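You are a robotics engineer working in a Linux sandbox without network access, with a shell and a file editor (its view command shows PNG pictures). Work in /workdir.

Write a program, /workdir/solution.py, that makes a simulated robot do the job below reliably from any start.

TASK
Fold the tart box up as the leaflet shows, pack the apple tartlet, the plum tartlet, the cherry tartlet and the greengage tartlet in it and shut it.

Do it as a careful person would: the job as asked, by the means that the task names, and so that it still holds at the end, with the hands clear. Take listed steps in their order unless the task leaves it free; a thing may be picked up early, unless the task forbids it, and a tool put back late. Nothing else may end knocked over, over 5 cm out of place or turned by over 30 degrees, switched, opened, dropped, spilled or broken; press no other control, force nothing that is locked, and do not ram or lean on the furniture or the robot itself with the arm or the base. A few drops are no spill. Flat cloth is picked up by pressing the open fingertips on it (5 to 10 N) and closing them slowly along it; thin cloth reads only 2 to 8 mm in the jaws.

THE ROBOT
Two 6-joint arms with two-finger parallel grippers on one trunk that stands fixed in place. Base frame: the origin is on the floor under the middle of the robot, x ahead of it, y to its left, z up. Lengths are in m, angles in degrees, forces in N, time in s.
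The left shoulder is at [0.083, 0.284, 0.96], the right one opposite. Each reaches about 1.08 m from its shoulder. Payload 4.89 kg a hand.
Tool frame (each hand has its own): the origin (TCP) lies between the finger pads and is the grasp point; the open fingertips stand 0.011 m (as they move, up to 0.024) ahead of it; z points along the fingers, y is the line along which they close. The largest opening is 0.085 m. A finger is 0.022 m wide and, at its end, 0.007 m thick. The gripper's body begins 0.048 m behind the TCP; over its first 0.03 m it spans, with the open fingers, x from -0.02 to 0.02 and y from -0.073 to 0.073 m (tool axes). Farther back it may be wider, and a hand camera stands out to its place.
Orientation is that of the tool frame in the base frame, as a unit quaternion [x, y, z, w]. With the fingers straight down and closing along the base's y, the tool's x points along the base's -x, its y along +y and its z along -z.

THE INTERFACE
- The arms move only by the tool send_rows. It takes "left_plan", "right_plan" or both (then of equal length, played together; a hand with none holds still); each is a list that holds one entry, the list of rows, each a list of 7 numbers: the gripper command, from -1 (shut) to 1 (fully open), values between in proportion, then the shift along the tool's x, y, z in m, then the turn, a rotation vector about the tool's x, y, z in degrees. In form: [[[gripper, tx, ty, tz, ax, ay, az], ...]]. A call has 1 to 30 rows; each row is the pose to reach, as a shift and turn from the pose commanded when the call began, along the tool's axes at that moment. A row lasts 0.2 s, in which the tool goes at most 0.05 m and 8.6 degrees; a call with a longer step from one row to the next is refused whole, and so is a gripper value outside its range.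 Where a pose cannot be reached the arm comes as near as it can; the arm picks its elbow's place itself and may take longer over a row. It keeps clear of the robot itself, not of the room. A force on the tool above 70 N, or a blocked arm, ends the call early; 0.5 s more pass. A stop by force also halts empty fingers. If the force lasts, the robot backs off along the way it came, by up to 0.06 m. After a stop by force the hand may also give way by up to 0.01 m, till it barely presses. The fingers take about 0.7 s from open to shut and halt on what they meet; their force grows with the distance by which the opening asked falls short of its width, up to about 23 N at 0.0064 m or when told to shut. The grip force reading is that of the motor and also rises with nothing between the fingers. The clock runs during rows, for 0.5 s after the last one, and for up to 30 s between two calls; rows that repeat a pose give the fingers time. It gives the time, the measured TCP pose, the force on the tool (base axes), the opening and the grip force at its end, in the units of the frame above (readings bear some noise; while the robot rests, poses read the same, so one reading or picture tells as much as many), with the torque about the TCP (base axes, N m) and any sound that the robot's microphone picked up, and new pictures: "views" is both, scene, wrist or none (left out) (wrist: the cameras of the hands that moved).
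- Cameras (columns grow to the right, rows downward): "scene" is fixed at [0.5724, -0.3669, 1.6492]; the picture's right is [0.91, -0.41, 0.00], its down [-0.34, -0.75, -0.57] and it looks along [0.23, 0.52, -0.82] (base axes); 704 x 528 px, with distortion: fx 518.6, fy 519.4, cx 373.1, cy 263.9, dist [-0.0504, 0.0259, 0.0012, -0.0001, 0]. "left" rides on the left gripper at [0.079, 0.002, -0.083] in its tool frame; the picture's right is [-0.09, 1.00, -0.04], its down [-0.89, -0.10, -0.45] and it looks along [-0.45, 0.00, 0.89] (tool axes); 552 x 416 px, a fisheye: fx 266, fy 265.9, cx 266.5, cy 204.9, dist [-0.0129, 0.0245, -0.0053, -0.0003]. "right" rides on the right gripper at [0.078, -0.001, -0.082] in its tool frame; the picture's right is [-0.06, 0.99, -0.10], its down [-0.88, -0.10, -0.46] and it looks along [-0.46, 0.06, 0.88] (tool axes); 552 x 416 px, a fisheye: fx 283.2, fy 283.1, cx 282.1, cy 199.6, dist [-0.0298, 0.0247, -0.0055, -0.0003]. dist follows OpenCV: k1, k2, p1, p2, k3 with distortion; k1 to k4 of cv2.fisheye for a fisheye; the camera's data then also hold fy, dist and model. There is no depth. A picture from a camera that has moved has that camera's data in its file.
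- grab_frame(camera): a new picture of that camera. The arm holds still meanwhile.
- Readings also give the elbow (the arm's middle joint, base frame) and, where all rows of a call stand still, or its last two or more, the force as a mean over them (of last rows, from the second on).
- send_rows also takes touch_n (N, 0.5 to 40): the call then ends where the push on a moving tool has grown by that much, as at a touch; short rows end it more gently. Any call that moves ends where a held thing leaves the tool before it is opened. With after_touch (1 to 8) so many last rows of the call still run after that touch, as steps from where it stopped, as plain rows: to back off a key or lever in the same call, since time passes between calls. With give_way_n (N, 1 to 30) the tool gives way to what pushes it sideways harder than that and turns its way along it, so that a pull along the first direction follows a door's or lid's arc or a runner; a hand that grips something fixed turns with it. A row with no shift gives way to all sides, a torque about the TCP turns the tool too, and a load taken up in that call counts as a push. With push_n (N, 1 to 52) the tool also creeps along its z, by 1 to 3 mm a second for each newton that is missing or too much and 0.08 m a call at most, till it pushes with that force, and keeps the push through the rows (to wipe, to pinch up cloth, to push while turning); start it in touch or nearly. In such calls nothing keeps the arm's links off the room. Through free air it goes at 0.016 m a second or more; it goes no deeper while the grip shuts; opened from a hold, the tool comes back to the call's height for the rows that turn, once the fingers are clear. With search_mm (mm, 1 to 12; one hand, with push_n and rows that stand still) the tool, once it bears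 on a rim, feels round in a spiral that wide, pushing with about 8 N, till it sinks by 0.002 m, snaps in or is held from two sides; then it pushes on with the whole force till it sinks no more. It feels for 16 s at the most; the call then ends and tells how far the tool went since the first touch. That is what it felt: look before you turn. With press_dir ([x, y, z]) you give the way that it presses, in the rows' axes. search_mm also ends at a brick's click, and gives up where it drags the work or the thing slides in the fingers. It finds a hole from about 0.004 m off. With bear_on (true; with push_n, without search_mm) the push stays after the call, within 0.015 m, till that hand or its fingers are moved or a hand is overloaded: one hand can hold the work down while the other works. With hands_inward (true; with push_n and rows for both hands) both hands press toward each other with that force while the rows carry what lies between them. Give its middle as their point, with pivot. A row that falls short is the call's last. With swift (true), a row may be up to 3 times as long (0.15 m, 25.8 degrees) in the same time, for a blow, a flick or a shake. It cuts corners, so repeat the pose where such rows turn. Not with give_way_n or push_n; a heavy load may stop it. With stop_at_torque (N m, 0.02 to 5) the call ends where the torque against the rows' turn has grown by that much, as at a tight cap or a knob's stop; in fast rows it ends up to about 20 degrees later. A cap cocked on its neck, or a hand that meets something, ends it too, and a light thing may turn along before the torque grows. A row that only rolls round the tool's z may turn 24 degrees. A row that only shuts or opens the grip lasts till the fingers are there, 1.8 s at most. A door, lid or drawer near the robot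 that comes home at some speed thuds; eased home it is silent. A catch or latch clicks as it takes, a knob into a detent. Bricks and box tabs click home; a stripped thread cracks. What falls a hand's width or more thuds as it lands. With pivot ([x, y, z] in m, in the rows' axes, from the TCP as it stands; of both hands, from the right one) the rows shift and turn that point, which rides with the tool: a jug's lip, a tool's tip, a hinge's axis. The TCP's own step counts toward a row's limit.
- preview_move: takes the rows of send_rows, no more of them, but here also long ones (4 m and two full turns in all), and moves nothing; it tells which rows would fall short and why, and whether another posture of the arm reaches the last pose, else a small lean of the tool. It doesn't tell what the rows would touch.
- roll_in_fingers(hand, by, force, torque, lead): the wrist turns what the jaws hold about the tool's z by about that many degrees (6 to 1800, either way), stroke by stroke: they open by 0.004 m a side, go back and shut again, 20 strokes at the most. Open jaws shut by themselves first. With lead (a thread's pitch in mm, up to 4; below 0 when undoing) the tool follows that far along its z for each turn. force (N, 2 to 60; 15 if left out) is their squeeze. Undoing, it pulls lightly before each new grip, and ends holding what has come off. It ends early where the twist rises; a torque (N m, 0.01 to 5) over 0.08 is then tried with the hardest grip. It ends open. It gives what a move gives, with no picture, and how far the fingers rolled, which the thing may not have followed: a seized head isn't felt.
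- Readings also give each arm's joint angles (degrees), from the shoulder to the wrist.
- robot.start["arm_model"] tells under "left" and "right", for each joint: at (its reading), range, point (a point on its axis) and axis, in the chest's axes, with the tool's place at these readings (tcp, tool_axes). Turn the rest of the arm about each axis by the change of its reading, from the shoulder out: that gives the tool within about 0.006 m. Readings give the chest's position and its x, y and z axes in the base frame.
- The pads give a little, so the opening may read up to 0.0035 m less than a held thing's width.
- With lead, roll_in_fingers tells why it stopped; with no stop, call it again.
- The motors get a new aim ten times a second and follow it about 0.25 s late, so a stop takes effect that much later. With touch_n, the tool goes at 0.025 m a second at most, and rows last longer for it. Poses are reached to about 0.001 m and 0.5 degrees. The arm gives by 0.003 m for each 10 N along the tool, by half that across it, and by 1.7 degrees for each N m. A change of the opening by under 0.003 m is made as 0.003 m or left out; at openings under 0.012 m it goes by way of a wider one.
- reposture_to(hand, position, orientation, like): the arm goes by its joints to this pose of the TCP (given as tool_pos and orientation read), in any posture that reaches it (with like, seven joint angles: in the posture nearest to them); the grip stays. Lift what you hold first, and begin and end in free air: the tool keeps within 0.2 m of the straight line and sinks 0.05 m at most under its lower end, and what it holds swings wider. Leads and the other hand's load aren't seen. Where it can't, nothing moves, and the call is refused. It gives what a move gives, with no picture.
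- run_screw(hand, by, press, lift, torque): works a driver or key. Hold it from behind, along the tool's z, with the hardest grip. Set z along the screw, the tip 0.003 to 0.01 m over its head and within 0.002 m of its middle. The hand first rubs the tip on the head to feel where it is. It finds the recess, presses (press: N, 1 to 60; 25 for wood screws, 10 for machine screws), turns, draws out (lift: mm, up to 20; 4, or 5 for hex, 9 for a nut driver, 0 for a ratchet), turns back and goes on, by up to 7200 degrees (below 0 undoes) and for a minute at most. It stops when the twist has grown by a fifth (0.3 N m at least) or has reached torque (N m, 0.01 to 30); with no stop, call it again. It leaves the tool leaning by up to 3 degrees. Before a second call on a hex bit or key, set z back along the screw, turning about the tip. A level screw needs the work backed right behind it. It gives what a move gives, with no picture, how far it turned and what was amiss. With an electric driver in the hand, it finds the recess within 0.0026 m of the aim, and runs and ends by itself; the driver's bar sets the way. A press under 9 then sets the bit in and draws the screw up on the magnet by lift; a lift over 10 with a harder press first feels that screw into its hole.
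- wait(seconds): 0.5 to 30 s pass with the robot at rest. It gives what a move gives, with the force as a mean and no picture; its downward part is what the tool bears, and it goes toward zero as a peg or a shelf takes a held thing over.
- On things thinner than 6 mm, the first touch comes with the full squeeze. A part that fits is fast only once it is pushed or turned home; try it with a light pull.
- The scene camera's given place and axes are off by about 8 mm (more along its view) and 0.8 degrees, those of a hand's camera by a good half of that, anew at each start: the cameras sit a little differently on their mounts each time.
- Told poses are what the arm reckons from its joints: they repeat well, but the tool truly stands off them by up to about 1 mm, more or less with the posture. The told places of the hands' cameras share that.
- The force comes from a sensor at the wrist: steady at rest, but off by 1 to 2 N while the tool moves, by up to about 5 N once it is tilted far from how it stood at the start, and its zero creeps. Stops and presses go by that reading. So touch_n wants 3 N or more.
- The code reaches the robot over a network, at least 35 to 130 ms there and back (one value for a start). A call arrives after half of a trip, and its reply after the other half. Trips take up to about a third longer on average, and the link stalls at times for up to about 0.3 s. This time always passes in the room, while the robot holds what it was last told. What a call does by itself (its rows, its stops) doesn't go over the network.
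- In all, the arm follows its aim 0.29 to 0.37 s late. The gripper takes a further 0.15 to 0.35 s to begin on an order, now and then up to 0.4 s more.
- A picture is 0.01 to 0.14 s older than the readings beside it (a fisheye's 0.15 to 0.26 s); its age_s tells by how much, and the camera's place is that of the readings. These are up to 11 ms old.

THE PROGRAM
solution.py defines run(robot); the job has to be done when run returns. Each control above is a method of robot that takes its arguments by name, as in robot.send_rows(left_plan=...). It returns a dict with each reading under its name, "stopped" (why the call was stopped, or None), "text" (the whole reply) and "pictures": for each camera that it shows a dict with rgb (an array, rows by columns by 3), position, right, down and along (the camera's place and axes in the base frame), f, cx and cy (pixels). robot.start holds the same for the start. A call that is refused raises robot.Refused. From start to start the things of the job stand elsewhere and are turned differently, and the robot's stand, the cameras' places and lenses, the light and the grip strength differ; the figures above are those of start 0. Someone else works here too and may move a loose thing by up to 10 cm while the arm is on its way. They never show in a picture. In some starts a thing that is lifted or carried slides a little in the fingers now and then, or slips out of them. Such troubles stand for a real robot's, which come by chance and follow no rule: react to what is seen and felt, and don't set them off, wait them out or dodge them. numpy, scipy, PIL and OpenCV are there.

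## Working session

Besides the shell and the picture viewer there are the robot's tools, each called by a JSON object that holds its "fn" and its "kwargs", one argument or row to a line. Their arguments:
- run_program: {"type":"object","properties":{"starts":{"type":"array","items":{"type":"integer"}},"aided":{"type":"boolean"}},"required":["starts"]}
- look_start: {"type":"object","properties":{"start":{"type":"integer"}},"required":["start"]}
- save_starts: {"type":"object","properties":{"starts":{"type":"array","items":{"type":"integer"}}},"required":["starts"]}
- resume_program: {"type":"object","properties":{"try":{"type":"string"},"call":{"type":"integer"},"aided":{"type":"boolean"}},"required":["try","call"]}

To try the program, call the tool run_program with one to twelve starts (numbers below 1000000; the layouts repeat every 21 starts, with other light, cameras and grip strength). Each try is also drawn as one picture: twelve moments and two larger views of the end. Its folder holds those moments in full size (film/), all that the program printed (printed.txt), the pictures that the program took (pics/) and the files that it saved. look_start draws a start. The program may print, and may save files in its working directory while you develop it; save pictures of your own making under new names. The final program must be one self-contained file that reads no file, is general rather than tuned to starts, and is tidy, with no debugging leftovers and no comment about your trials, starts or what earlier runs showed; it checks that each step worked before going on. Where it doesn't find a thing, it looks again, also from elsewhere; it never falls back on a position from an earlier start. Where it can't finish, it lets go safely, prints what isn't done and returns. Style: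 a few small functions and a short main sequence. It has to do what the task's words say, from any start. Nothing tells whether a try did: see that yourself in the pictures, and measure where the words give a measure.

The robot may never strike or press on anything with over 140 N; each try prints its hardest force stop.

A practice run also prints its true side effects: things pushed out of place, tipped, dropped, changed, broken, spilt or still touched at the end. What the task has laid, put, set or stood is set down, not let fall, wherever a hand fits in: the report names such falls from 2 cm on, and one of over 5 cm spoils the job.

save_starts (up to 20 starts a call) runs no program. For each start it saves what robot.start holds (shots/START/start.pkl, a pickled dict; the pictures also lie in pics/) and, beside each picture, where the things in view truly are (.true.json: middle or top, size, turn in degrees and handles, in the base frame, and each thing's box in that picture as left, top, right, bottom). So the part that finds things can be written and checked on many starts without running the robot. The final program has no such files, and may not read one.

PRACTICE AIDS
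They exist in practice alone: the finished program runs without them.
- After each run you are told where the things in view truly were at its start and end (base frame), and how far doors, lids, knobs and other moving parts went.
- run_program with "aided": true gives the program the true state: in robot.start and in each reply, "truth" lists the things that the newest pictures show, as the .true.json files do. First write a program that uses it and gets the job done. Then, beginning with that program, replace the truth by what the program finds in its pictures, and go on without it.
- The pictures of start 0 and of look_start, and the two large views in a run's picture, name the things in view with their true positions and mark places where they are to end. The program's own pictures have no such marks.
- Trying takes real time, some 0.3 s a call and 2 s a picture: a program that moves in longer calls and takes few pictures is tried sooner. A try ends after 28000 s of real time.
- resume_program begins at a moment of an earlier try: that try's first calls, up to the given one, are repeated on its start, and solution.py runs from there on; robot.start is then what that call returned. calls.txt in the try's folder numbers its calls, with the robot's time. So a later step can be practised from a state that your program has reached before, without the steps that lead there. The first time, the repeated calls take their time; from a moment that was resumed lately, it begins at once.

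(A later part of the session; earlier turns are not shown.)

View /workdir/pics/m0.png

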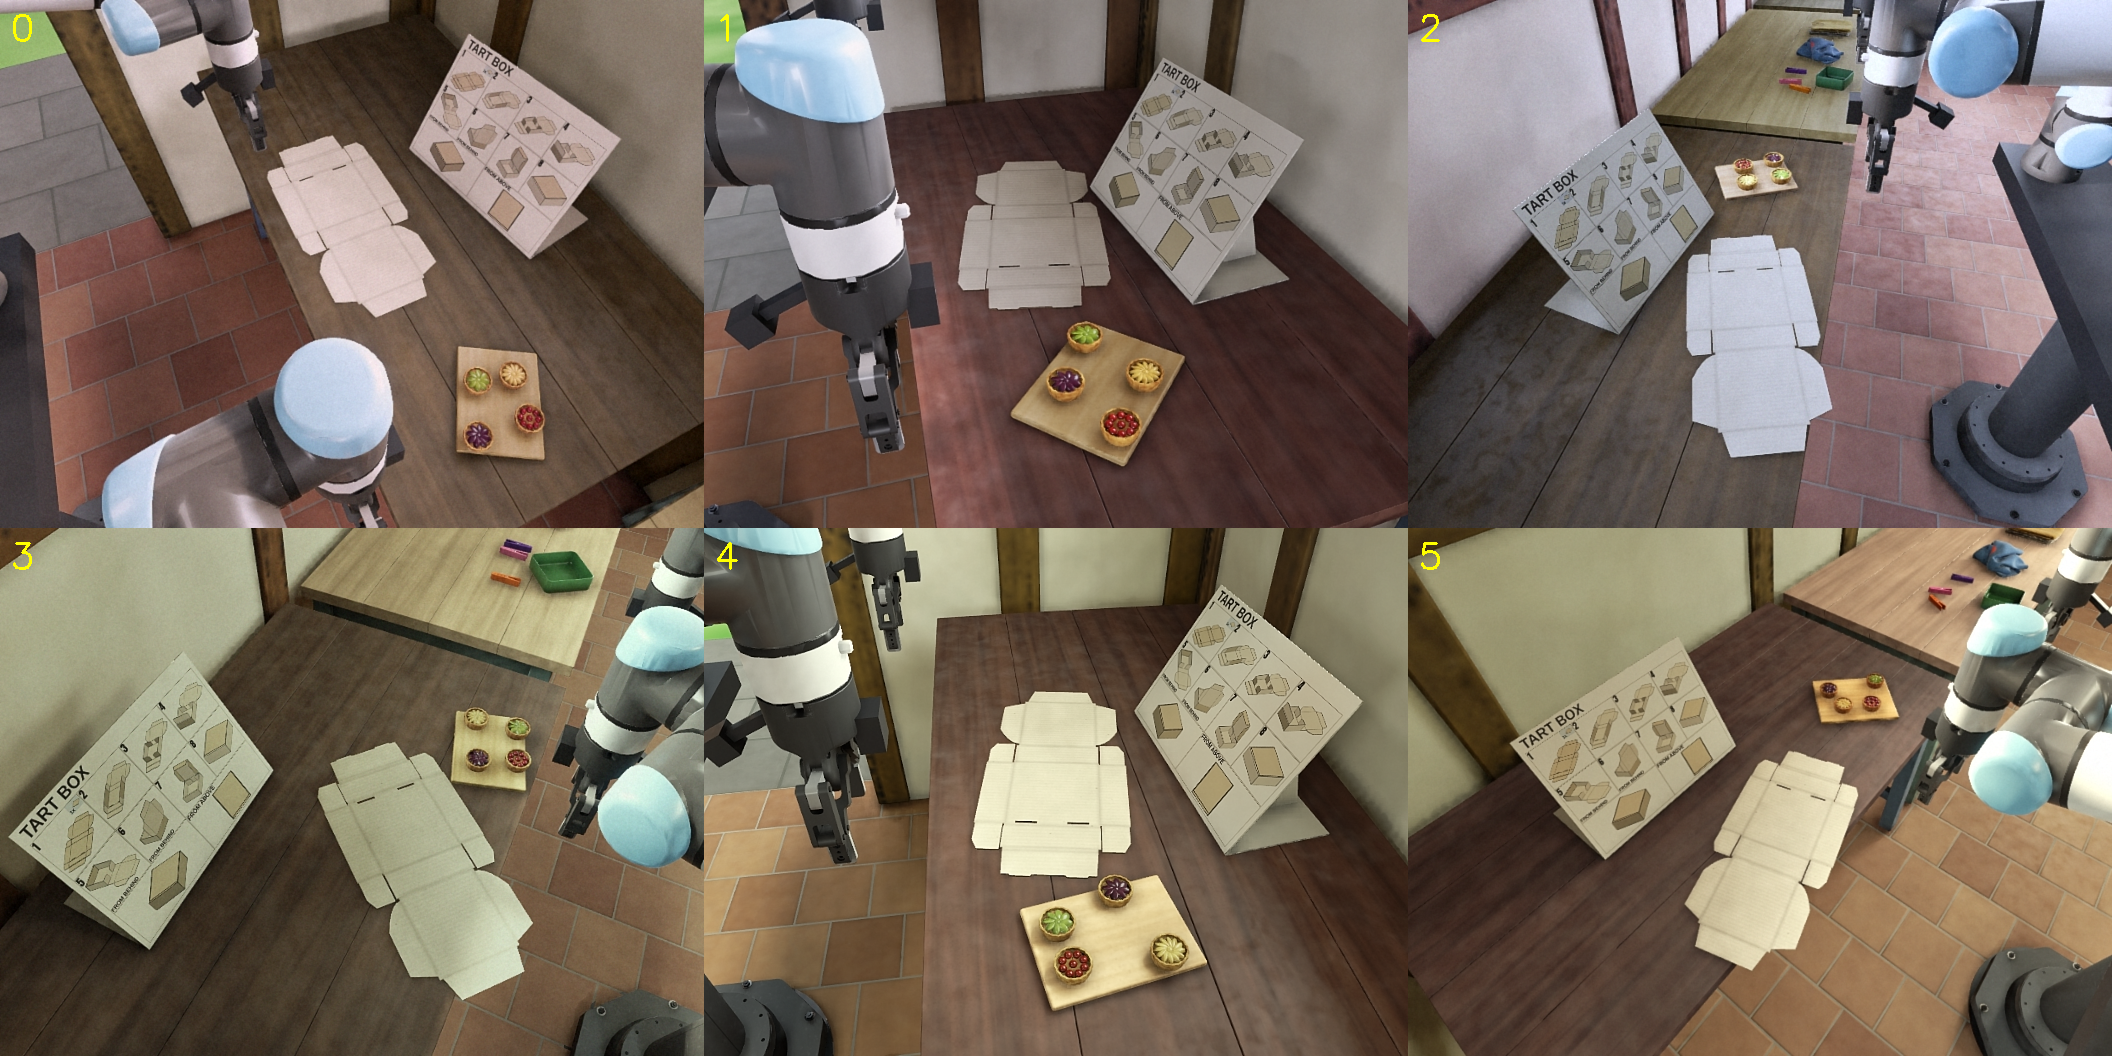

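View /workdir/pics/m6.png

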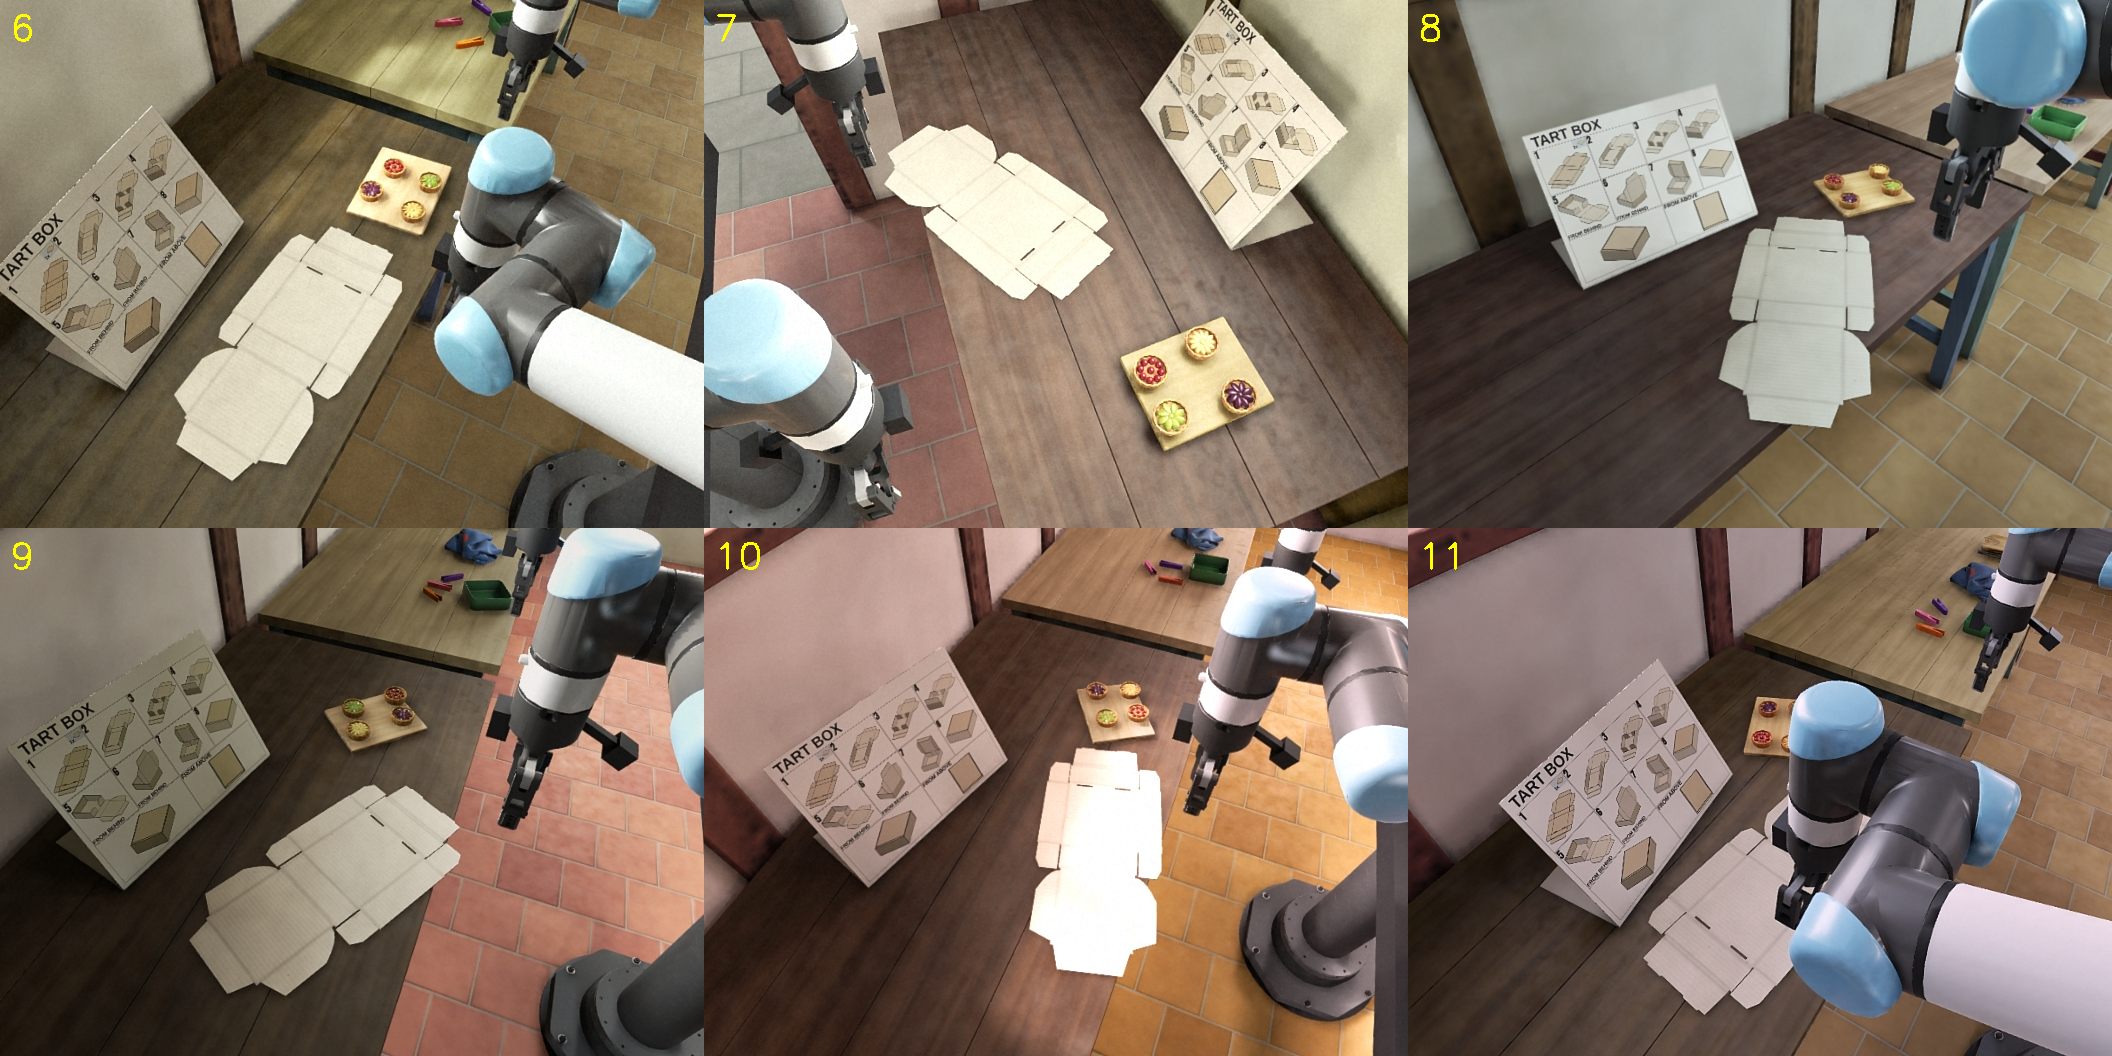

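View /workdir/pics/m12.png

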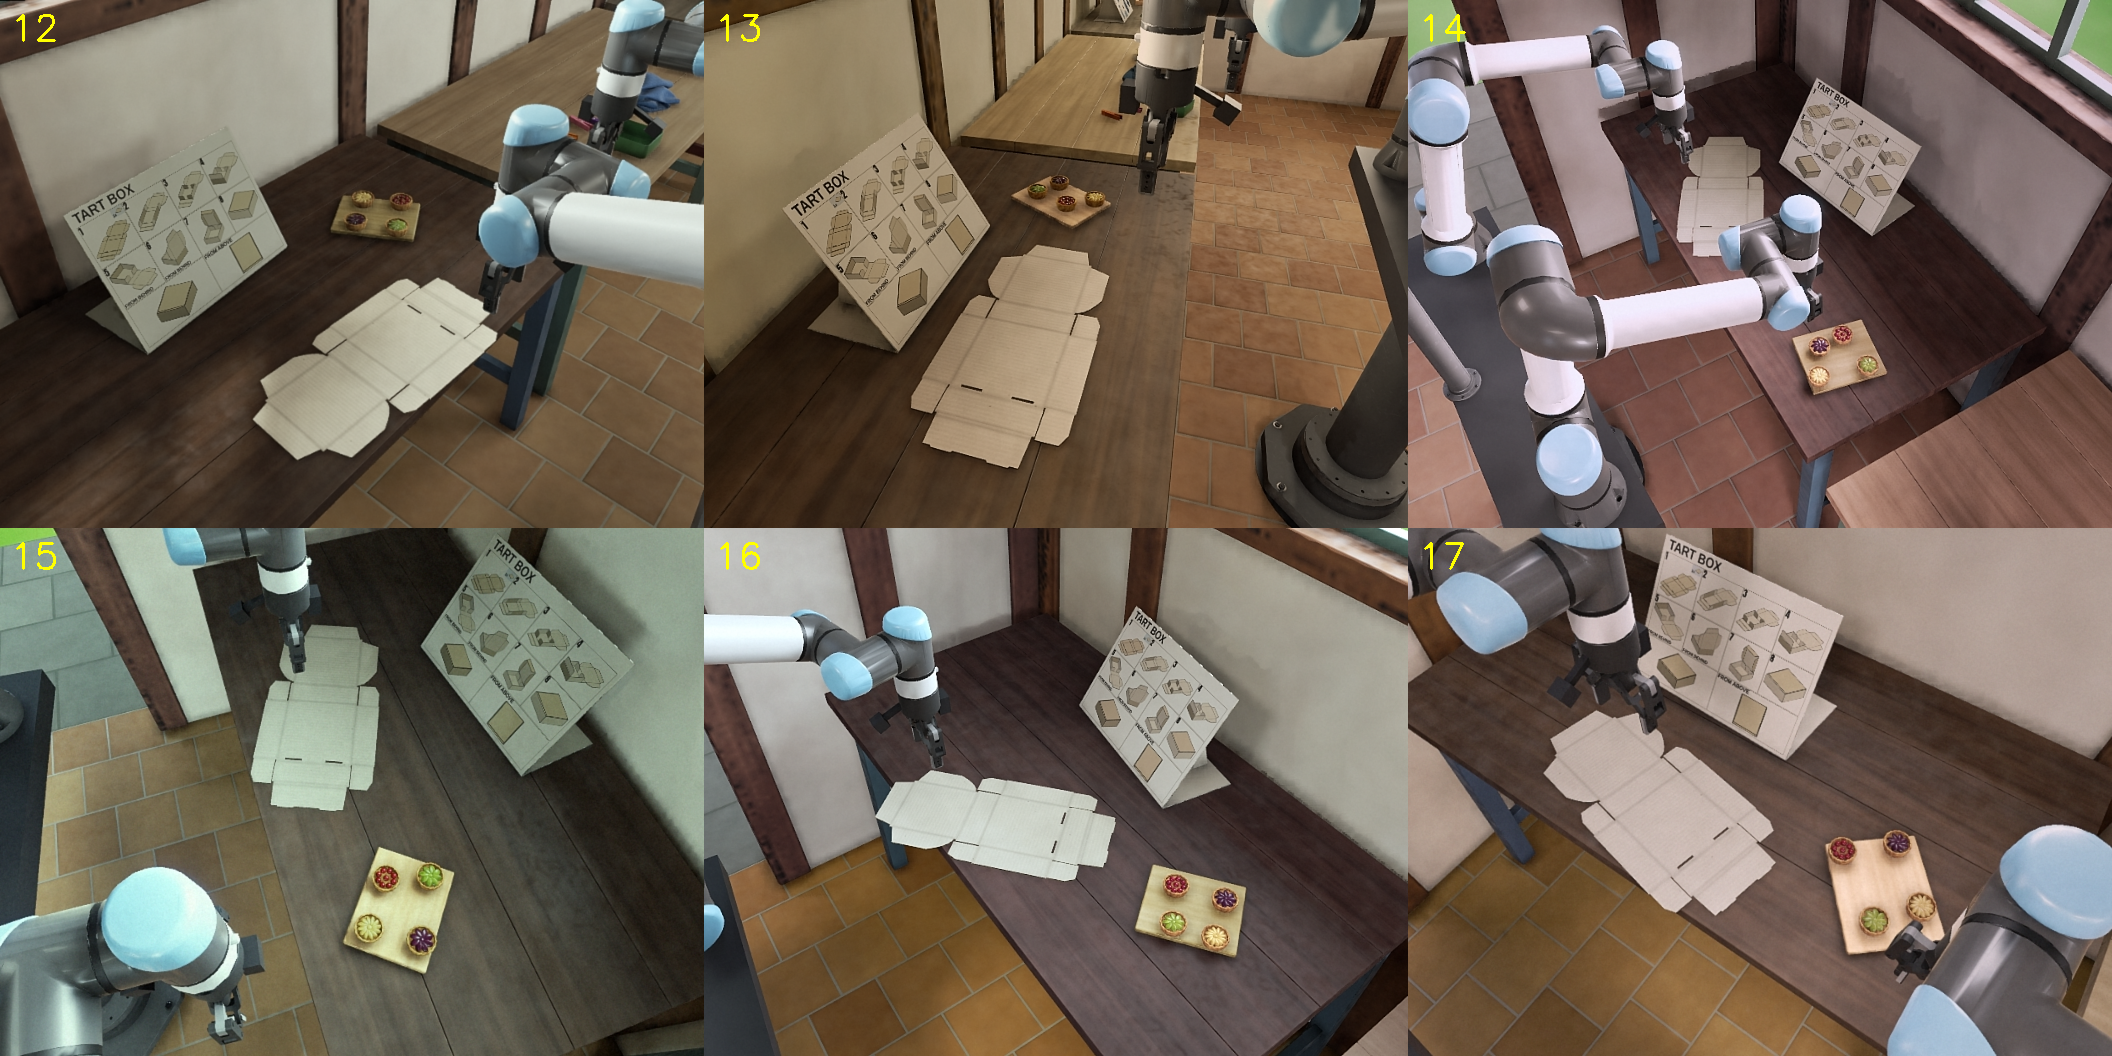

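```bash
cd /workdir; python3 -c "
import pickle,json,numpy as np
A={}
for s in range(40):
    T={}
    for c in ['scene','left','right']:
        for t in json.load(open(f'shots/{s}/pics/000_{c}.true.json'))['things']: T[t['name']]=t
    b=T['tart box'];y=np.radians(b['yaw']);R=np.array([[np.cos(y),-np.sin(y),0],[np.sin(y),np.cos(y),0],[0,0,1]])
    for n,t in T.items():
        if 'pivot' in t:
            f=lambda p:R.T@(np.array(p)-b['centre'])
            A.setdefault(n,[]).append(np.r_[f(t['centre']),f(t['pivot']),R.T@t['axis'],f(t['handles'][0]) if 'handles' in t else [0,0,0], t['shut_open']])
        elif n not in A and 'tartlet' not in n: A[n]=None; print(t)
np.set_printoptions(precision=4,suppress=True,linewidth=200)
for n,v in A.items():
    if v: print(n.ljust(28),len(v),np.mean(v,0))
"
```

```text
{'name': 'tart box', 'centre': [0.833, 0.425, 0.74], 'size': [0.158, 0.168, 0.003], 'yaw': -178.0, 'tilt': 0, 'foot_top_z': [0.739, 0.742], 'box': [503, 182, 554, 246]}
{'name': 'tart box inside', 'top': [0.833, 0.424, 0.742], 'size': [0.131, 0.131], 'yaw': -178.0}
{'name': 'pastry board', 'centre': [0.816, -0.241, 0.753], 'size': [0.163, 0.21, 0.012], 'yaw': -43.0, 'tilt': 0, 'foot_top_z': [0.747, 0.758], 'box': [298, 253, 445, 370]}
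tart box right side          23 [ 0.1046 -0.      0.      0.0792  0.      0.     -0.0018 -0.9999  0.      0.      0.      0.     90.      0.    ]
tart box right back ear      21 [ 0.1047  0.1091  0.      0.1054  0.0804  0.      0.9995 -0.0019  0.      0.1005  0.131   0.     90.      0.    ]
tart box right front ear     12 [ 0.1044 -0.11    0.      0.1052 -0.0808  0.     -0.9995  0.0025  0.      0.1001 -0.1327  0.     90.      0.    ]
tart box back wall           39 [ 0.0001  0.1098  0.      0.      0.0841  0.      0.9997 -0.0009  0.      0.      0.      0.     90.      0.    ]
tart box right lid wing      17 [ 0.0945  0.2173  0.      0.0748  0.2143  0.     -0.0015 -0.9994  0.      0.1098  0.2291  0.     90.      0.    ]
tart box front wall          31 [-0.0002 -0.1097  0.     -0.     -0.084   0.     -0.9994  0.0014  0.      0.      0.      0.     90.      0.    ]
tart box wall top            26 [-0.0001 -0.1387  0.     -0.0001 -0.135   0.     -0.9998  0.0012  0.      0.      0.      0.     90.      0.    ]
tart box lid                 29 [ 0.0002  0.2142  0.      0.0002  0.1351  0.      0.9998 -0.0015  0.      0.      0.      0.     90.      0.    ]
tart box inner wall          20 [ 0.0001 -0.1671  0.      0.     -0.1418  0.     -0.9997  0.0008  0.     -0.     -0.184   0.     90.      0.    ]
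tart box left side           37 [-0.1046  0.0002  0.     -0.079   0.0002  0.      0.0014  0.9996  0.      0.      0.      0.     90.      0.    ]
tart box left front ear      31 [-0.1047 -0.1099  0.     -0.1053 -0.0806  0.     -0.9993  0.0011  0.     -0.0943 -0.1325  0.     90.      0.    ]
tart box left back ear       36 [-0.1044  0.1093  0.     -0.1052  0.0809  0.      0.9997 -0.0009  0.     -0.094   0.1313  0.     90.      0.    ]
tart box left lid wing       28 [-0.0941  0.2176  0.     -0.0744  0.2145  0.      0.0006  0.9997  0.     -0.1094  0.2295  0.     90.      0.    ]
tart box lid flap            15 [ 0.0002  0.3141  0.      0.0001  0.2929  0.      0.9993 -0.0003  0.      0.0001  0.3281  0.     90.      0.    ]
```

```bash
mkdir -p /workdir/dev; cd /workdir; cat > dev/cam.py <<'E'
import numpy as np, cv2
def cam_R(c): return np.array([c['right'],c['down'],c['along']],float)
def cam_K(c): return np.array([[c['f'],0,c['cx']],[0,c.get('fy',c['f']),c['cy']],[0,0,1.]])
def project(c,P):
    P=np.asarray(P,float); sh=P.shape[:-1]
    q=(P.reshape(-1,3)-np.asarray(c['position']))@cam_R(c).T
    d=np.asarray(c.get('dist',np.zeros(5)),float)
    if c.get('model')=='fisheye':
        r=np.hypot(q[:,0],q[:,1])+1e-12; t=np.arctan2(r,q[:,2])
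        td=t*(1+d[0]*t**2+d[1]*t**4+d[2]*t**6+d[3]*t**8)
        x,y=q[:,0]*td/r,q[:,1]*td/r
    else:
        a,b=q[:,0]/q[:,2],q[:,1]/q[:,2]; r2=a*a+b*b
        k=1+d[0]*r2+d[1]*r2**2+d[4]*r2**3
        x=a*k+2*d[2]*a*b+d[3]*(r2+2*a*a); y=b*k+d[2]*(r2+2*b*b)+2*d[3]*a*b
    return np.stack([c['f']*x+c['cx'],c.get('fy',c['f'])*y+c['cy']],-1).reshape(*sh,2)
def rays(c,uv):
    uv=np.asarray(uv,float).reshape(-1,1,2); d=np.asarray(c['dist'],float)
    n=(cv2.fisheye.undistortPoints(uv,cam_K(c),d) if c['model']=='fisheye' else cv2.undistortPoints(uv,cam_K(c),d))[:,0]
    r=np.c_[n,np.ones(len(n))]@cam_R(c)
    return r/np.linalg.norm(r,axis=1,keepdims=True)
def on_plane(c,uv,z):
    r=rays(c,uv); p=np.asarray(c['position'])
    return p+r*((z-p[2])/r[:,2])[:,None]
E
python3 -c "
import sys;sys.path.insert(0,'dev')
from cam import *
import pickle
d=pickle.load(open('shots/4/start.pkl','rb'));c=d['pictures']['scene']
print(on_plane(c,[(431,183),(524,326),(234,91),(218,527)],0.733))
for z in [.9,.95,1.0,1.05]: print(on_plane(c,[(517,58),(657,175)],z))
"

```

```text
[[ 1.00561393  0.28062087  0.733     ]
 [ 1.04288884 -0.13579037  0.733     ]
 [ 0.59912419  0.81117581  0.733     ]
 [ 0.57044976 -0.37527899  0.733     ]]
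[[1.25637263 0.50495798 0.9       ]
 [1.29765642 0.00137368 0.9       ]]
[[ 1.19862423  0.38513133  0.95      ]
 [ 1.23575221 -0.06775997  0.95      ]]
[[ 1.14087583  0.26530467  1.        ]
 [ 1.173848   -0.13689362  1.        ]]
[[ 1.08312743  0.14547802  1.05      ]
 [ 1.11194379 -0.20602727  1.05      ]]
```

```bash
cd /workdir; cat > dev/lib0.py <<'E'
import numpy as np, cv2, pickle
from scipy.spatial.transform import Rotation as Rot, Slerp
DOWN=np.diag([-1.,1,-1])
def rot(axis,deg):
    a=np.asarray(axis,float); return Rot.from_rotvec(a/np.linalg.norm(a)*np.radians(deg)).as_matrix()
X,Y,Z=np.eye(3)
class Arms:
    def __init__(s,robot):
        s.r=robot; s.last=robot.start; s.p={}; s.R={}; s.g={}
        for h in('left','right'):
            s.sync(h); s.g[h]=s.last[h+'_opening']
    def sync(s,h):
        s.p[h]=np.array(s.last[h+'_tool_pos']); s.R[h]=Rot.from_quat(s.last[h+'_orientation']).as_matrix()
    def move(s,h,p=None,R=None,g=None,step=.045,**kw):
        p=s.p[h] if p is None else np.array(p,float); R=s.R[h] if R is None else R; g=s.g[h] if g is None else g
        p0,R0=s.p[h],s.R[h]; rv=Rot.from_matrix(R0.T@R).as_rotvec()
        n=int(max(1,np.ceil(np.linalg.norm(p-p0)/step),np.ceil(np.degrees(np.linalg.norm(rv))/8)))
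        P=[(p0+(p-p0)*t,R0@Rot.from_rotvec(rv*t).as_matrix()) for t in np.arange(1,n+1)/n]
        for i in range(0,n,30):
            rows=[[float(np.clip(g/.0425-1,-1,1)),*(s.R[h].T@(a-s.p[h])),*Rot.from_matrix(s.R[h].T@b).as_rotvec(degrees=True)] for a,b in P[i:i+30]]
            s.last=s.r.send_rows(**{h+'_plan':[[list(map(float,r)) for r in rows]]},**kw)
            s.g[h]=g
            if s.last['stopped']: s.sync(h); print('STOP',s.last['stopped']); break
            s.p[h],s.R[h]=P[i:i+30][-1]
        return s.last
E
cat > dev/e1.py <<'E'
def run(robot):
    A=Arms(robot)
    c=robot.start['pictures']['left']
    Rc=A.R['left'].T@np.array([c['right'],c['down'],c['along']]).T
    pc=A.R['left'].T@(c['position']-A.p['left'])
    def look(pos,along,down):
        along=np.array(along,float)/np.linalg.norm(along); down=np.array(down,float); down-=along*(down@along); down/=np.linalg.norm(down)
        R=np.array([np.cross(down,along),down,along]).T@Rc.T
        R=Rot.from_matrix(R).as_matrix()
        r=A.move('left',pos-R@pc,R,views='wrist'); print(r['text'])
    look(np.array([.8,.13,1.1]),[0,0,-1],[1,0,0])
    look(np.array([.8,-.03,.92]),[0,0,-1],[1,0,0])
    look(np.array([.82,.14,.92]),[0,0,-1],[1,0,0])
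    look(np.array([.85,.28,.92]),[0,0,-1],[1,0,0])
    n=np.array([-.88,-.08,.46]); ctr=np.array([1.093,.075,.864]); up=np.array([.46,.04,.88]); lf=np.array([-.09,1,0])
    look(ctr+n*.3+up*.0,-n,up)
    for a,b in[(.1,.04),(0,.04),(-.1,.04),(-.1,-.02),(0,-.02),(.1,-.02)]:
        look(ctr+n*.16+lf*a+up*b,-n,up)
E
cat dev/lib0.py dev/e1.py > solution.py
```

```text
(no output)
```

{"fn": "run_program", "kwargs": {
  "starts": [4],
  "aided": true
}}

```text
start 4: the program ran to its end; ended at 21 s after 11 calls; force stops 0; side effects: none; picture: runs/003_start4/film.png
truly, at the start (base frame, m): tart box middle [0.811, 0.059, 0.734], turned -12.0 degrees; apple tartlet middle [0.901, -0.302, 0.754], turned -109.0 degrees; tart box inside top [0.812, 0.061, 0.736], turned -12.0 degrees; plum tartlet middle [0.857, -0.192, 0.754], turned -71.0 degrees; cherry tartlet middle [0.774, -0.299, 0.754], turned 151.0 degrees; greengage tartlet middle [0.766, -0.233, 0.754], turned -67.0 degrees; tart box left back ear middle [0.732, 0.188, 0.734], turned to 0.0 degrees (shut 90.0, open 0.0); tart box left side middle [0.709, 0.081, 0.734], turned to -0.0 degrees (shut 90.0, open 0.0); tart box left lid wing middle [0.766, 0.292, 0.734], turned to 0.0 degrees (shut 90.0, open 0.0); tart box left front ear middle [0.686, -0.026, 0.734], turned to -0.0 degrees (shut 90.0, open 0.0); tart box back wall middle [0.835, 0.166, 0.734], turned to -0.0 degrees (shut 90.0, open 0.0); tart box lid middle [0.857, 0.268, 0.734], turned to 0.0 degrees (shut 90.0, open 0.0); tart box inner wall middle [0.776, -0.104, 0.734], turned to 0.0 degrees (shut 90.0, open 0.0); pastry board middle [0.835, -0.253, 0.738], turned 97.0 degrees; tart box wall top middle [0.782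, -0.076, 0.734], turned to -0.0 degrees (shut 90.0, open 0.0); tart box front wall middle [0.788, -0.048, 0.734], turned to -0.0 degrees (shut 90.0, open 0.0)
truly, at the end (base frame, m): tart box middle [0.811, 0.059, 0.734], turned -12.0 degrees; apple tartlet middle [0.901, -0.302, 0.754], turned -109.0 degrees; tart box inside top [0.812, 0.061, 0.736], turned -12.0 degrees; plum tartlet middle [0.857, -0.192, 0.754], turned -71.0 degrees; cherry tartlet middle [0.774, -0.299, 0.754], turned 151.0 degrees; greengage tartlet middle [0.766, -0.233, 0.754], turned -67.0 degrees; tart box right lid wing middle [0.95, 0.252, 0.734], turned to 0.0 degrees (shut 90.0, open 0.0); tart box lid flap middle [0.878, 0.366, 0.734], turned to 0.0 degrees (shut 90.0, open 0.0); tart box lid middle [0.857, 0.268, 0.734], turned to 0.0 degrees (shut 90.0, open 0.0); leaflet middle [1.131, 0.081, 0.865], turned -86.0 degrees; tart box right back ear middle [0.937, 0.144, 0.734], turned to 0.0 degrees (shut 90.0, open 0.0); tart box back wall middle [0.835, 0.166, 0.734], turned to -0.0 degrees (shut 90.0, open 0.0); tart box left lid wing middle [0.766, 0.292, 0.734], turned to 0.0 degrees (shut 90.0, open 0.0); tart box inner wall middle [0.776, -0.104, 0.734], turned to 0.0 degrees (shut 90.0, open 0.0); tart box left front ear middle [0.686, -0.026, 0.734], turned to -0.0 degrees (shut 90.0, open 0.0); pastry board middle [0.835, -0.253, 0.738], turned 97.0 degrees
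truly, parts that move: tart box left back ear turns from 90 (shut) to 0 (open) degrees: 0 at the start, 0 to 0 on the way, 0 at the end; tart box left side turns from 90 (shut) to 0 (open) degrees: -0 at the start, -0 to -0 on the way, -0 at the end; tart box left lid wing turns from 90 (shut) to 0 (open) degrees: 0 at the start, 0 to 0 on the way, 0 at the end; tart box left front ear turns from 90 (shut) to 0 (open) degrees: -0 at the start, -0 to -0 on the way, -0 at the end; tart box back wall turns from 90 (shut) to 0 (open) degrees: -0 at the start, -0 to -0 on the way, -0 at the end; tart box lid turns from 90 (shut) to 0 (open) degrees: 0 at the start, 0 to 0 on the way, 0 at the end; tart box inner wall turns from 90 (shut) to 0 (open) degrees: 0 at the start, 0 to 0 on the way, 0 at the end; tart box wall top turns from 90 (shut) to 0 (open) degrees: -0 at the start, -0 to -0 on the way, -0 at the end
urn about the tool's z of: [180.0, -160.0]
chest position: [0.0, -0.0001, 0.96]
chest axes: [[1.0, -0.0001, 0.0], [0.0001, 1.0, 0.0], [0.0, 0.0, 1.0]]
t: 18.3
left_tool_pos: [1.0164, 0.1103, 1.0167]
left_orientation: [-0.009, 0.927, 0.013, 0.374]
left_wrist_force: [0.3, 1.1, 2.4]
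left_ft_torque: [-0.16, 0.24, -0.11]
left_opening: 0.0852
left_gripper_force: 0.0
left_joint angles: [12.8, 62.2, 0.0, 33.0, 138.1, 100.6, 9.7]
left_elbow: [0.425, 0.33, 1.158]
right_tool_pos: [0.5568, -0.2676, 1.0229]
right_orientation: [0.0, 1.0, 0.0, 0.0]
right_wrist_force: [0.2, 0.2, 0.1]
right_ft_torque: [-0.04, 0.01, 0.01]
right_opening: 0.0852
right_gripper_force: 0.0
right_joint angles: [2.1, 3.8, 0.0, 103.8, 107.7, 90.0, 2.1]
right_elbow: [0.0881, -0.4119, 1.3839]
left joints allow a turn about the tool's z of: [180.0, -160.0]
chest position: [0.0, -0.0001, 0.96]
chest axes: [[1.0, 0.0, 0.0], [0.0, 1.0, 0.0], [0.0, 0.0, 1.0]]
t: 19.7
left_tool_pos: [1.0067, 0.2103, 1.016]
left_orientation: [-0.008, 0.927, 0.013, 0.375]
left_wrist_force: [1.0, 0.8, 2.0]
left_ft_torque: [-0.14, 0.28, -0.09]
left_opening: 0.0852
left_gripper_force: 0.0
left_joint angles: [6.0, 53.9, 0.0, 49.4, 147.2, 95.9, 4.6]
left_elbow: [0.4011, 0.3771, 1.21]
right_tool_pos: [0.5568, -0.2675, 1.023]
right_orientation: [0.0, 1.0, 0.0, 0.0]
right_wrist_force: [0.1, 0.0, 0.4]
right_ft_torque: [-0.02, 0.0, 0.0]
right_opening: 0.0852
right_gripper_force: 0.2
right_joint angles: [2.1, 3.9, 0.0, 103.8, 107.7, 90.0, 2.1]
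right_elbow: [0.0881, -0.4119, 1.3839]
left joints allow a turn about the tool's z of: [180.0, -170.0]
chest position: [-0.0001, -0.0, 0.96]
chest axes: [[1.0, 0.0001, 0.0001], [-0.0001, 1.0, -0.0001], [-0.0001, 0.0001, 1.0]]
t: 21.0
left_tool_pos: [0.9965, 0.3102, 1.0154]
left_orientation: [-0.008, 0.927, 0.014, 0.375]
left_wrist_force: [0.5, 1.2, 1.9]
left_ft_torque: [-0.19, 0.22, -0.12]
left_opening: 0.0852
left_gripper_force: 0.1
left_joint angles: [-1.3, 48.9, 0.0, 58.9, 151.9, 90.8, -0.7]
left_elbow: [0.3801, 0.42, 1.2388]
right_tool_pos: [0.5568, -0.2676, 1.023]
right_orientation: [0.0, 1.0, 0.0, 0.0]
right_wrist_force: [0.0, 0.6, 0.3]
right_ft_torque: [-0.09, -0.03, 0.0]
right_opening: 0.0852
right_gripper_force: 0.0
right_joint angles: [2.1, 3.8, 0.0, 103.8, 107.7, 90.0, 2.1]
right_elbow: [0.0881, -0.4119, 1.3839]
left joints allow a turn about the tool's z of: [170.0, -170.0]
chest position: [0.0, -0.0, 0.96]
chest axes: [[1.0, 0.0001, 0.0], [-0.0001, 1.0, -0.0001], [0.0, 0.0001, 1.0]]
```

```bash
cd /workdir; ls runs/003_start4 runs/003_start4/*/; cat runs/003_start4/calls.txt; grep -v -E "^(right|chest)" runs/003_start4/printed.txt | head -90
```

```text
runs/003_start4:
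calls.txt
film
film.png
pics
printed.txt
solution.py

runs/003_start4/film/:
00_0s.png
01_0s.png
02_6s.png
03_6s.png
04_6s.png
05_13s.png
06_13s.png
07_20s.png
08_20s.png
09_20s.png
10_21s.png
11_21s.png

runs/003_start4/pics/:
000_left.json
000_left.png
000_right.json
000_right.png
000_scene.json
000_scene.png
001_left.json
001_left.png
002_left.json
002_left.png
003_left.json
003_left.png
005_left.json
005_left.png
006_left.json
006_left.png
007_left.json
007_left.png
009_left.json
009_left.png
010_left.json
010_left.png
011_left.json
011_left.png
012_left.json
012_left.png
014_left.json
014_left.png
1 2.4 s send_rows
2 3.8 s send_rows
3 6.2 s send_rows
4 7.8 s send_rows
5 11.0 s send_rows
6 13.4 s send_rows
7 15.0 s send_rows
8 16.2 s send_rows
9 18.3 s send_rows
10 19.7 s send_rows
11 21.0 s send_rows
t: 2.4
left_tool_pos: [0.8014, 0.1277, 0.9945]
left_orientation: [0.025, 0.986, -0.022, -0.163]
left_wrist_force: [-0.8, -0.8, -0.3]
left_ft_torque: [0.13, -0.08, -0.04]
left_opening: 0.0852
left_gripper_force: 0.1
left_joint angles: [10.2, 68.2, 0.0, 1.3, 51.3, 84.8, 6.5]
left_elbow: [0.447, 0.3429, 1.1181]
left hand out of reach, approached as far as the arm can: row 7 (row 7: joint 3 at its end (1 is at the shoulder); short by 0.04 m and 3.0 degrees)
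left joints allow a turn about the tool's z of: [180.0, -160.0]
t: 3.8
left_tool_pos: [0.8042, 0.0555, 0.9118]
left_orientation: [0.025, 0.987, -0.022, -0.16]
left_wrist_force: [-0.8, -0.2, -0.5]
left_ft_torque: [0.02, -0.09, 0.01]
left_opening: 0.0852
left_gripper_force: 0.0
left_joint angles: [14.8, 74.5, 0.0, 1.2, 58.2, 83.4, 10.9]
left_elbow: [0.4541, 0.3079, 1.074]
left hand out of reach, approached as far as the arm can: row 3 (row 3: joint 3 at its end (1 is at the shoulder); short by 0.011 m and 0.0 degrees)
left joints allow a turn about the tool's z of: [180.0, -160.0]
t: 6.2
left_tool_pos: [0.8225, 0.2246, 0.9139]
left_orientation: [0.025, 0.986, -0.022, -0.16]
left_wrist_force: [-0.6, -0.6, -0.5]
left_ft_torque: [0.1, -0.07, -0.01]
left_opening: 0.0852
left_gripper_force: 0.1
left_joint angles: [3.6, 58.5, 0.0, 32.5, 72.7, 86.8, 0.1]
left_elbow: [0.4209, 0.3898, 1.182]
left joints allow a turn about the tool's z of: [170.0, -170.0]
t: 7.8
left_tool_pos: [0.8513, 0.3658, 0.9151]
left_orientation: [0.025, 0.986, -0.024, -0.161]
left_wrist_force: [-0.7, -1.1, -0.2]
left_ft_torque: [0.15, -0.1, -0.02]
left_opening: 0.0852
left_gripper_force: 0.1
left_joint angles: [-5.9, 61.2, 0.0, 27.0, 69.6, 89.7, -8.8]
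left_elbow: [0.4309, 0.451, 1.1651]
left joints allow a turn about the tool's z of: [160.0, -180.0]
t: 11.0
left_tool_pos: [0.8939, 0.1474, 1.0906]
left_orientation: [-0.009, 0.927, 0.013, 0.374]
left_wrist_force: [0.2, 1.3, 1.8]
left_ft_torque: [-0.18, 0.17, -0.14]
left_opening: 0.0852
left_gripper_force: 0.0
left_joint angles: [12.1, 37.4, 0.0, 67.5, 147.9, 100.1, 9.2]
left_elbow: [0.3109, 0.3589, 1.298]
left joints allow a turn about the tool's z of: [180.0, -160.0]
t: 13.4
left_tool_pos: [1.027, 0.2605, 1.0719]
left_orientation: [-0.009, 0.927, 0.013, 0.374]
left_wrist_force: [0.6, 1.3, 2.0]
left_ft_torque: [-0.19, 0.25, -0.14]
left_opening: 0.0852
left_gripper_force: 0.0
left_joint angles: [2.4, 53.8, 0.0, 41.3, 138.9, 93.4, 2.1]
left_elbow: [0.4019, 0.399, 1.2109]
left joints allow a turn about the tool's z of: [170.0, -170.0]
t: 15.0
left_tool_pos: [1.0366, 0.1605, 1.0717]
left_orientation: [-0.009, 0.927, 0.014, 0.374]
left_wrist_force: [0.0, 1.7, 2.2]
left_ft_torque: [-0.25, 0.21, -0.18]
left_opening: 0.0852
left_gripper_force: 0.1
left_joint angles: [9.2, 62.6, 0.0, 24.2, 130.1, 98.2, 7.0]
left_elbow: [0.4308, 0.3529, 1.156]
left joints allow a turn about the tool's z of: [180.0, -160.0]
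t: 16.2
left_tool_pos: [1.04, 0.1128, 1.0717]
left_orientation: [-0.009, 0.927, 0.013, 0.375]
left_wrist_force: [0.2, 1.1, 2.2]
left_ft_torque: [-0.15, 0.25, -0.12]
left_opening: 0.0852
left_gripper_force: 0.0
left_joint angles: [12.3, 74.0, 0.0, 1.1, 118.2, 100.3, 9.3]
left_elbow: [0.458, 0.326, 1.077]
left hand out of reach, approached as far as the arm can: row 2 (row 2: joint 3 at its end (1 is at the shoulder); short by 0.019 m and 0.0 degrees)
left joints allow a turn about the tool's z of: [180.0, -160.0]
t: 18.3
left_tool_pos: [1.0164, 0.1103, 1.0167]
left_orientation: [-0.009, 0.927, 0.013, 0.374]
left_wrist_force: [0.3, 1.1, 2.4]
left_ft_torque: [-0.16, 0.24, -0.11]
left_opening: 0.0852
left_gripper_force: 0.0
```

View /workdir/runs/003_start4/film.png

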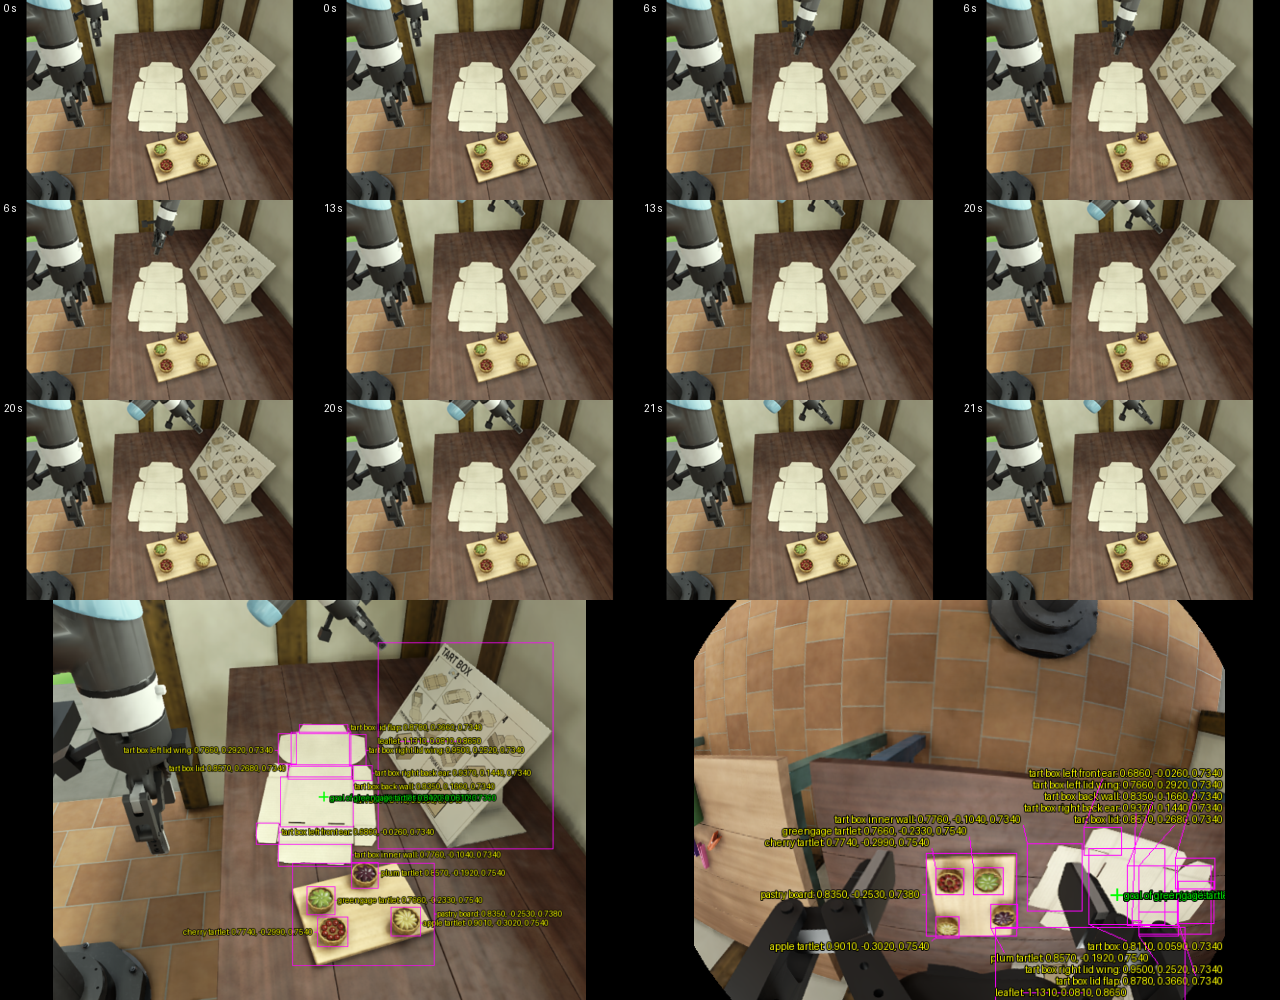

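```bash
cd /workdir; cat > dev/util.py <<'E'
import json,numpy as np,cv2,sys
sys.path.insert(0,'/workdir/dev')
from cam import *
def load(path):
    c=json.load(open(path.replace('.png','.json')))
    c={k:(np.array(v) if isinstance(v,list) else v) for k,v in c.items()}
    c['rgb']=cv2.imread(path)[:,:,::-1].copy(); return c
def ortho(c,o,u,v,ur,vr,res):
    U,V=np.meshgrid(np.arange(*ur,res),np.arange(*vr,res))
    P=np.asarray(o)+U[...,None]*np.asarray(u)+V[...,None]*np.asarray(v)
    m=project(c,P).astype(np.float32)
    return cv2.remap(c['rgb'],m[...,0],m[...,1],cv2.INTER_CUBIC)
E
python3 -c "
import sys;sys.path.insert(0,'dev')
from util import *
o=[]
for k in ['011','010']:
    c=load(f'runs/003_start4/pics/{k}_left.png')
    o.append(ortho(c,[1.093,.075,.864],[.09,-1,0],[-.46,-.04,-.88],(-.23,.23),(-.17,.1),.0003))
cv2.imwrite('pics/a.png',o[0][:,:,::-1])
"
```

```text
(no output)
```

View /workdir/pics/a.png

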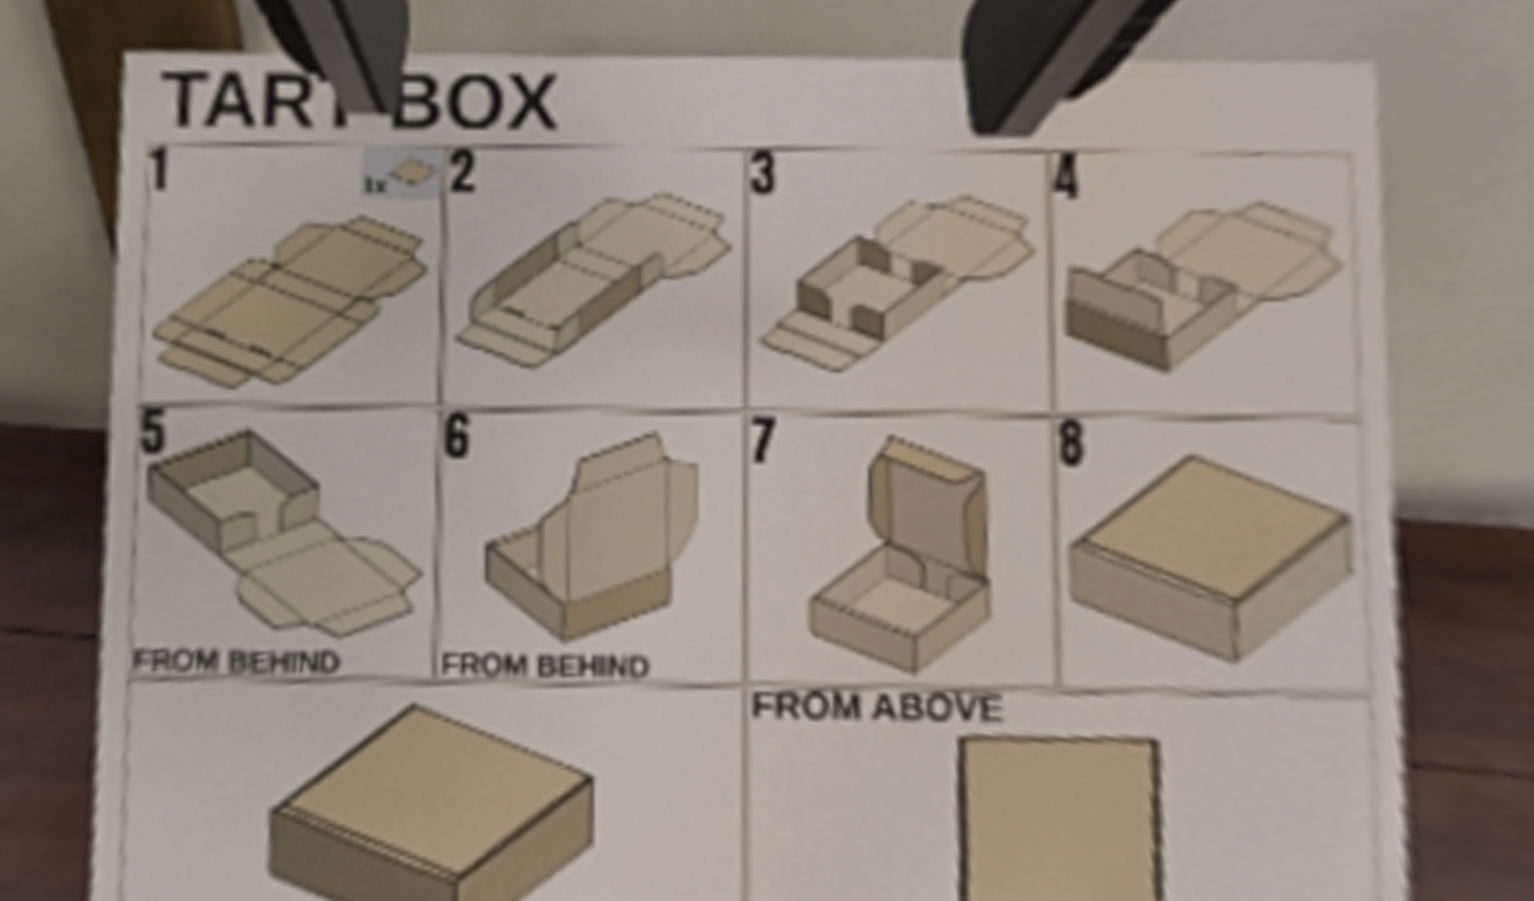

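```bash
cd /workdir; python3 -c "
import sys;sys.path.insert(0,'dev')
from util import *
o=[]
y=np.radians(-12.3);ex=np.array([np.cos(y),np.sin(y),0]);ey=np.array([-np.sin(y),np.cos(y),0])
for k in ['002','003']:
    c=load(f'runs/003_start4/pics/{k}_left.png')
    im=ortho(c,[.811,.059,.7355],ey,ex,(-.22,.36),(-.15,.15),.0003).copy()
    for a in np.arange(-.2,.36,.02):
        u=int((a+.22)/.0003); cv2.line(im,(u,0),(u,20),(0,255,0),1); cv2.putText(im,'%d'%round(a*1000),(u-15,35),0,.5,(0,255,0),1)
    for a in np.arange(-.14,.15,.02):
        u=int((a+.15)/.0003); cv2.line(im,(0,u),(20,u),(0,255,0),1); cv2.putText(im,'%d'%round(a*1000),(22,u+5),0,.5,(0,255,0),1)
    o.append(im)
cv2.imwrite('pics/a.png',np.vstack(o)[:,:,::-1])
"
```

```text
(no output)
```

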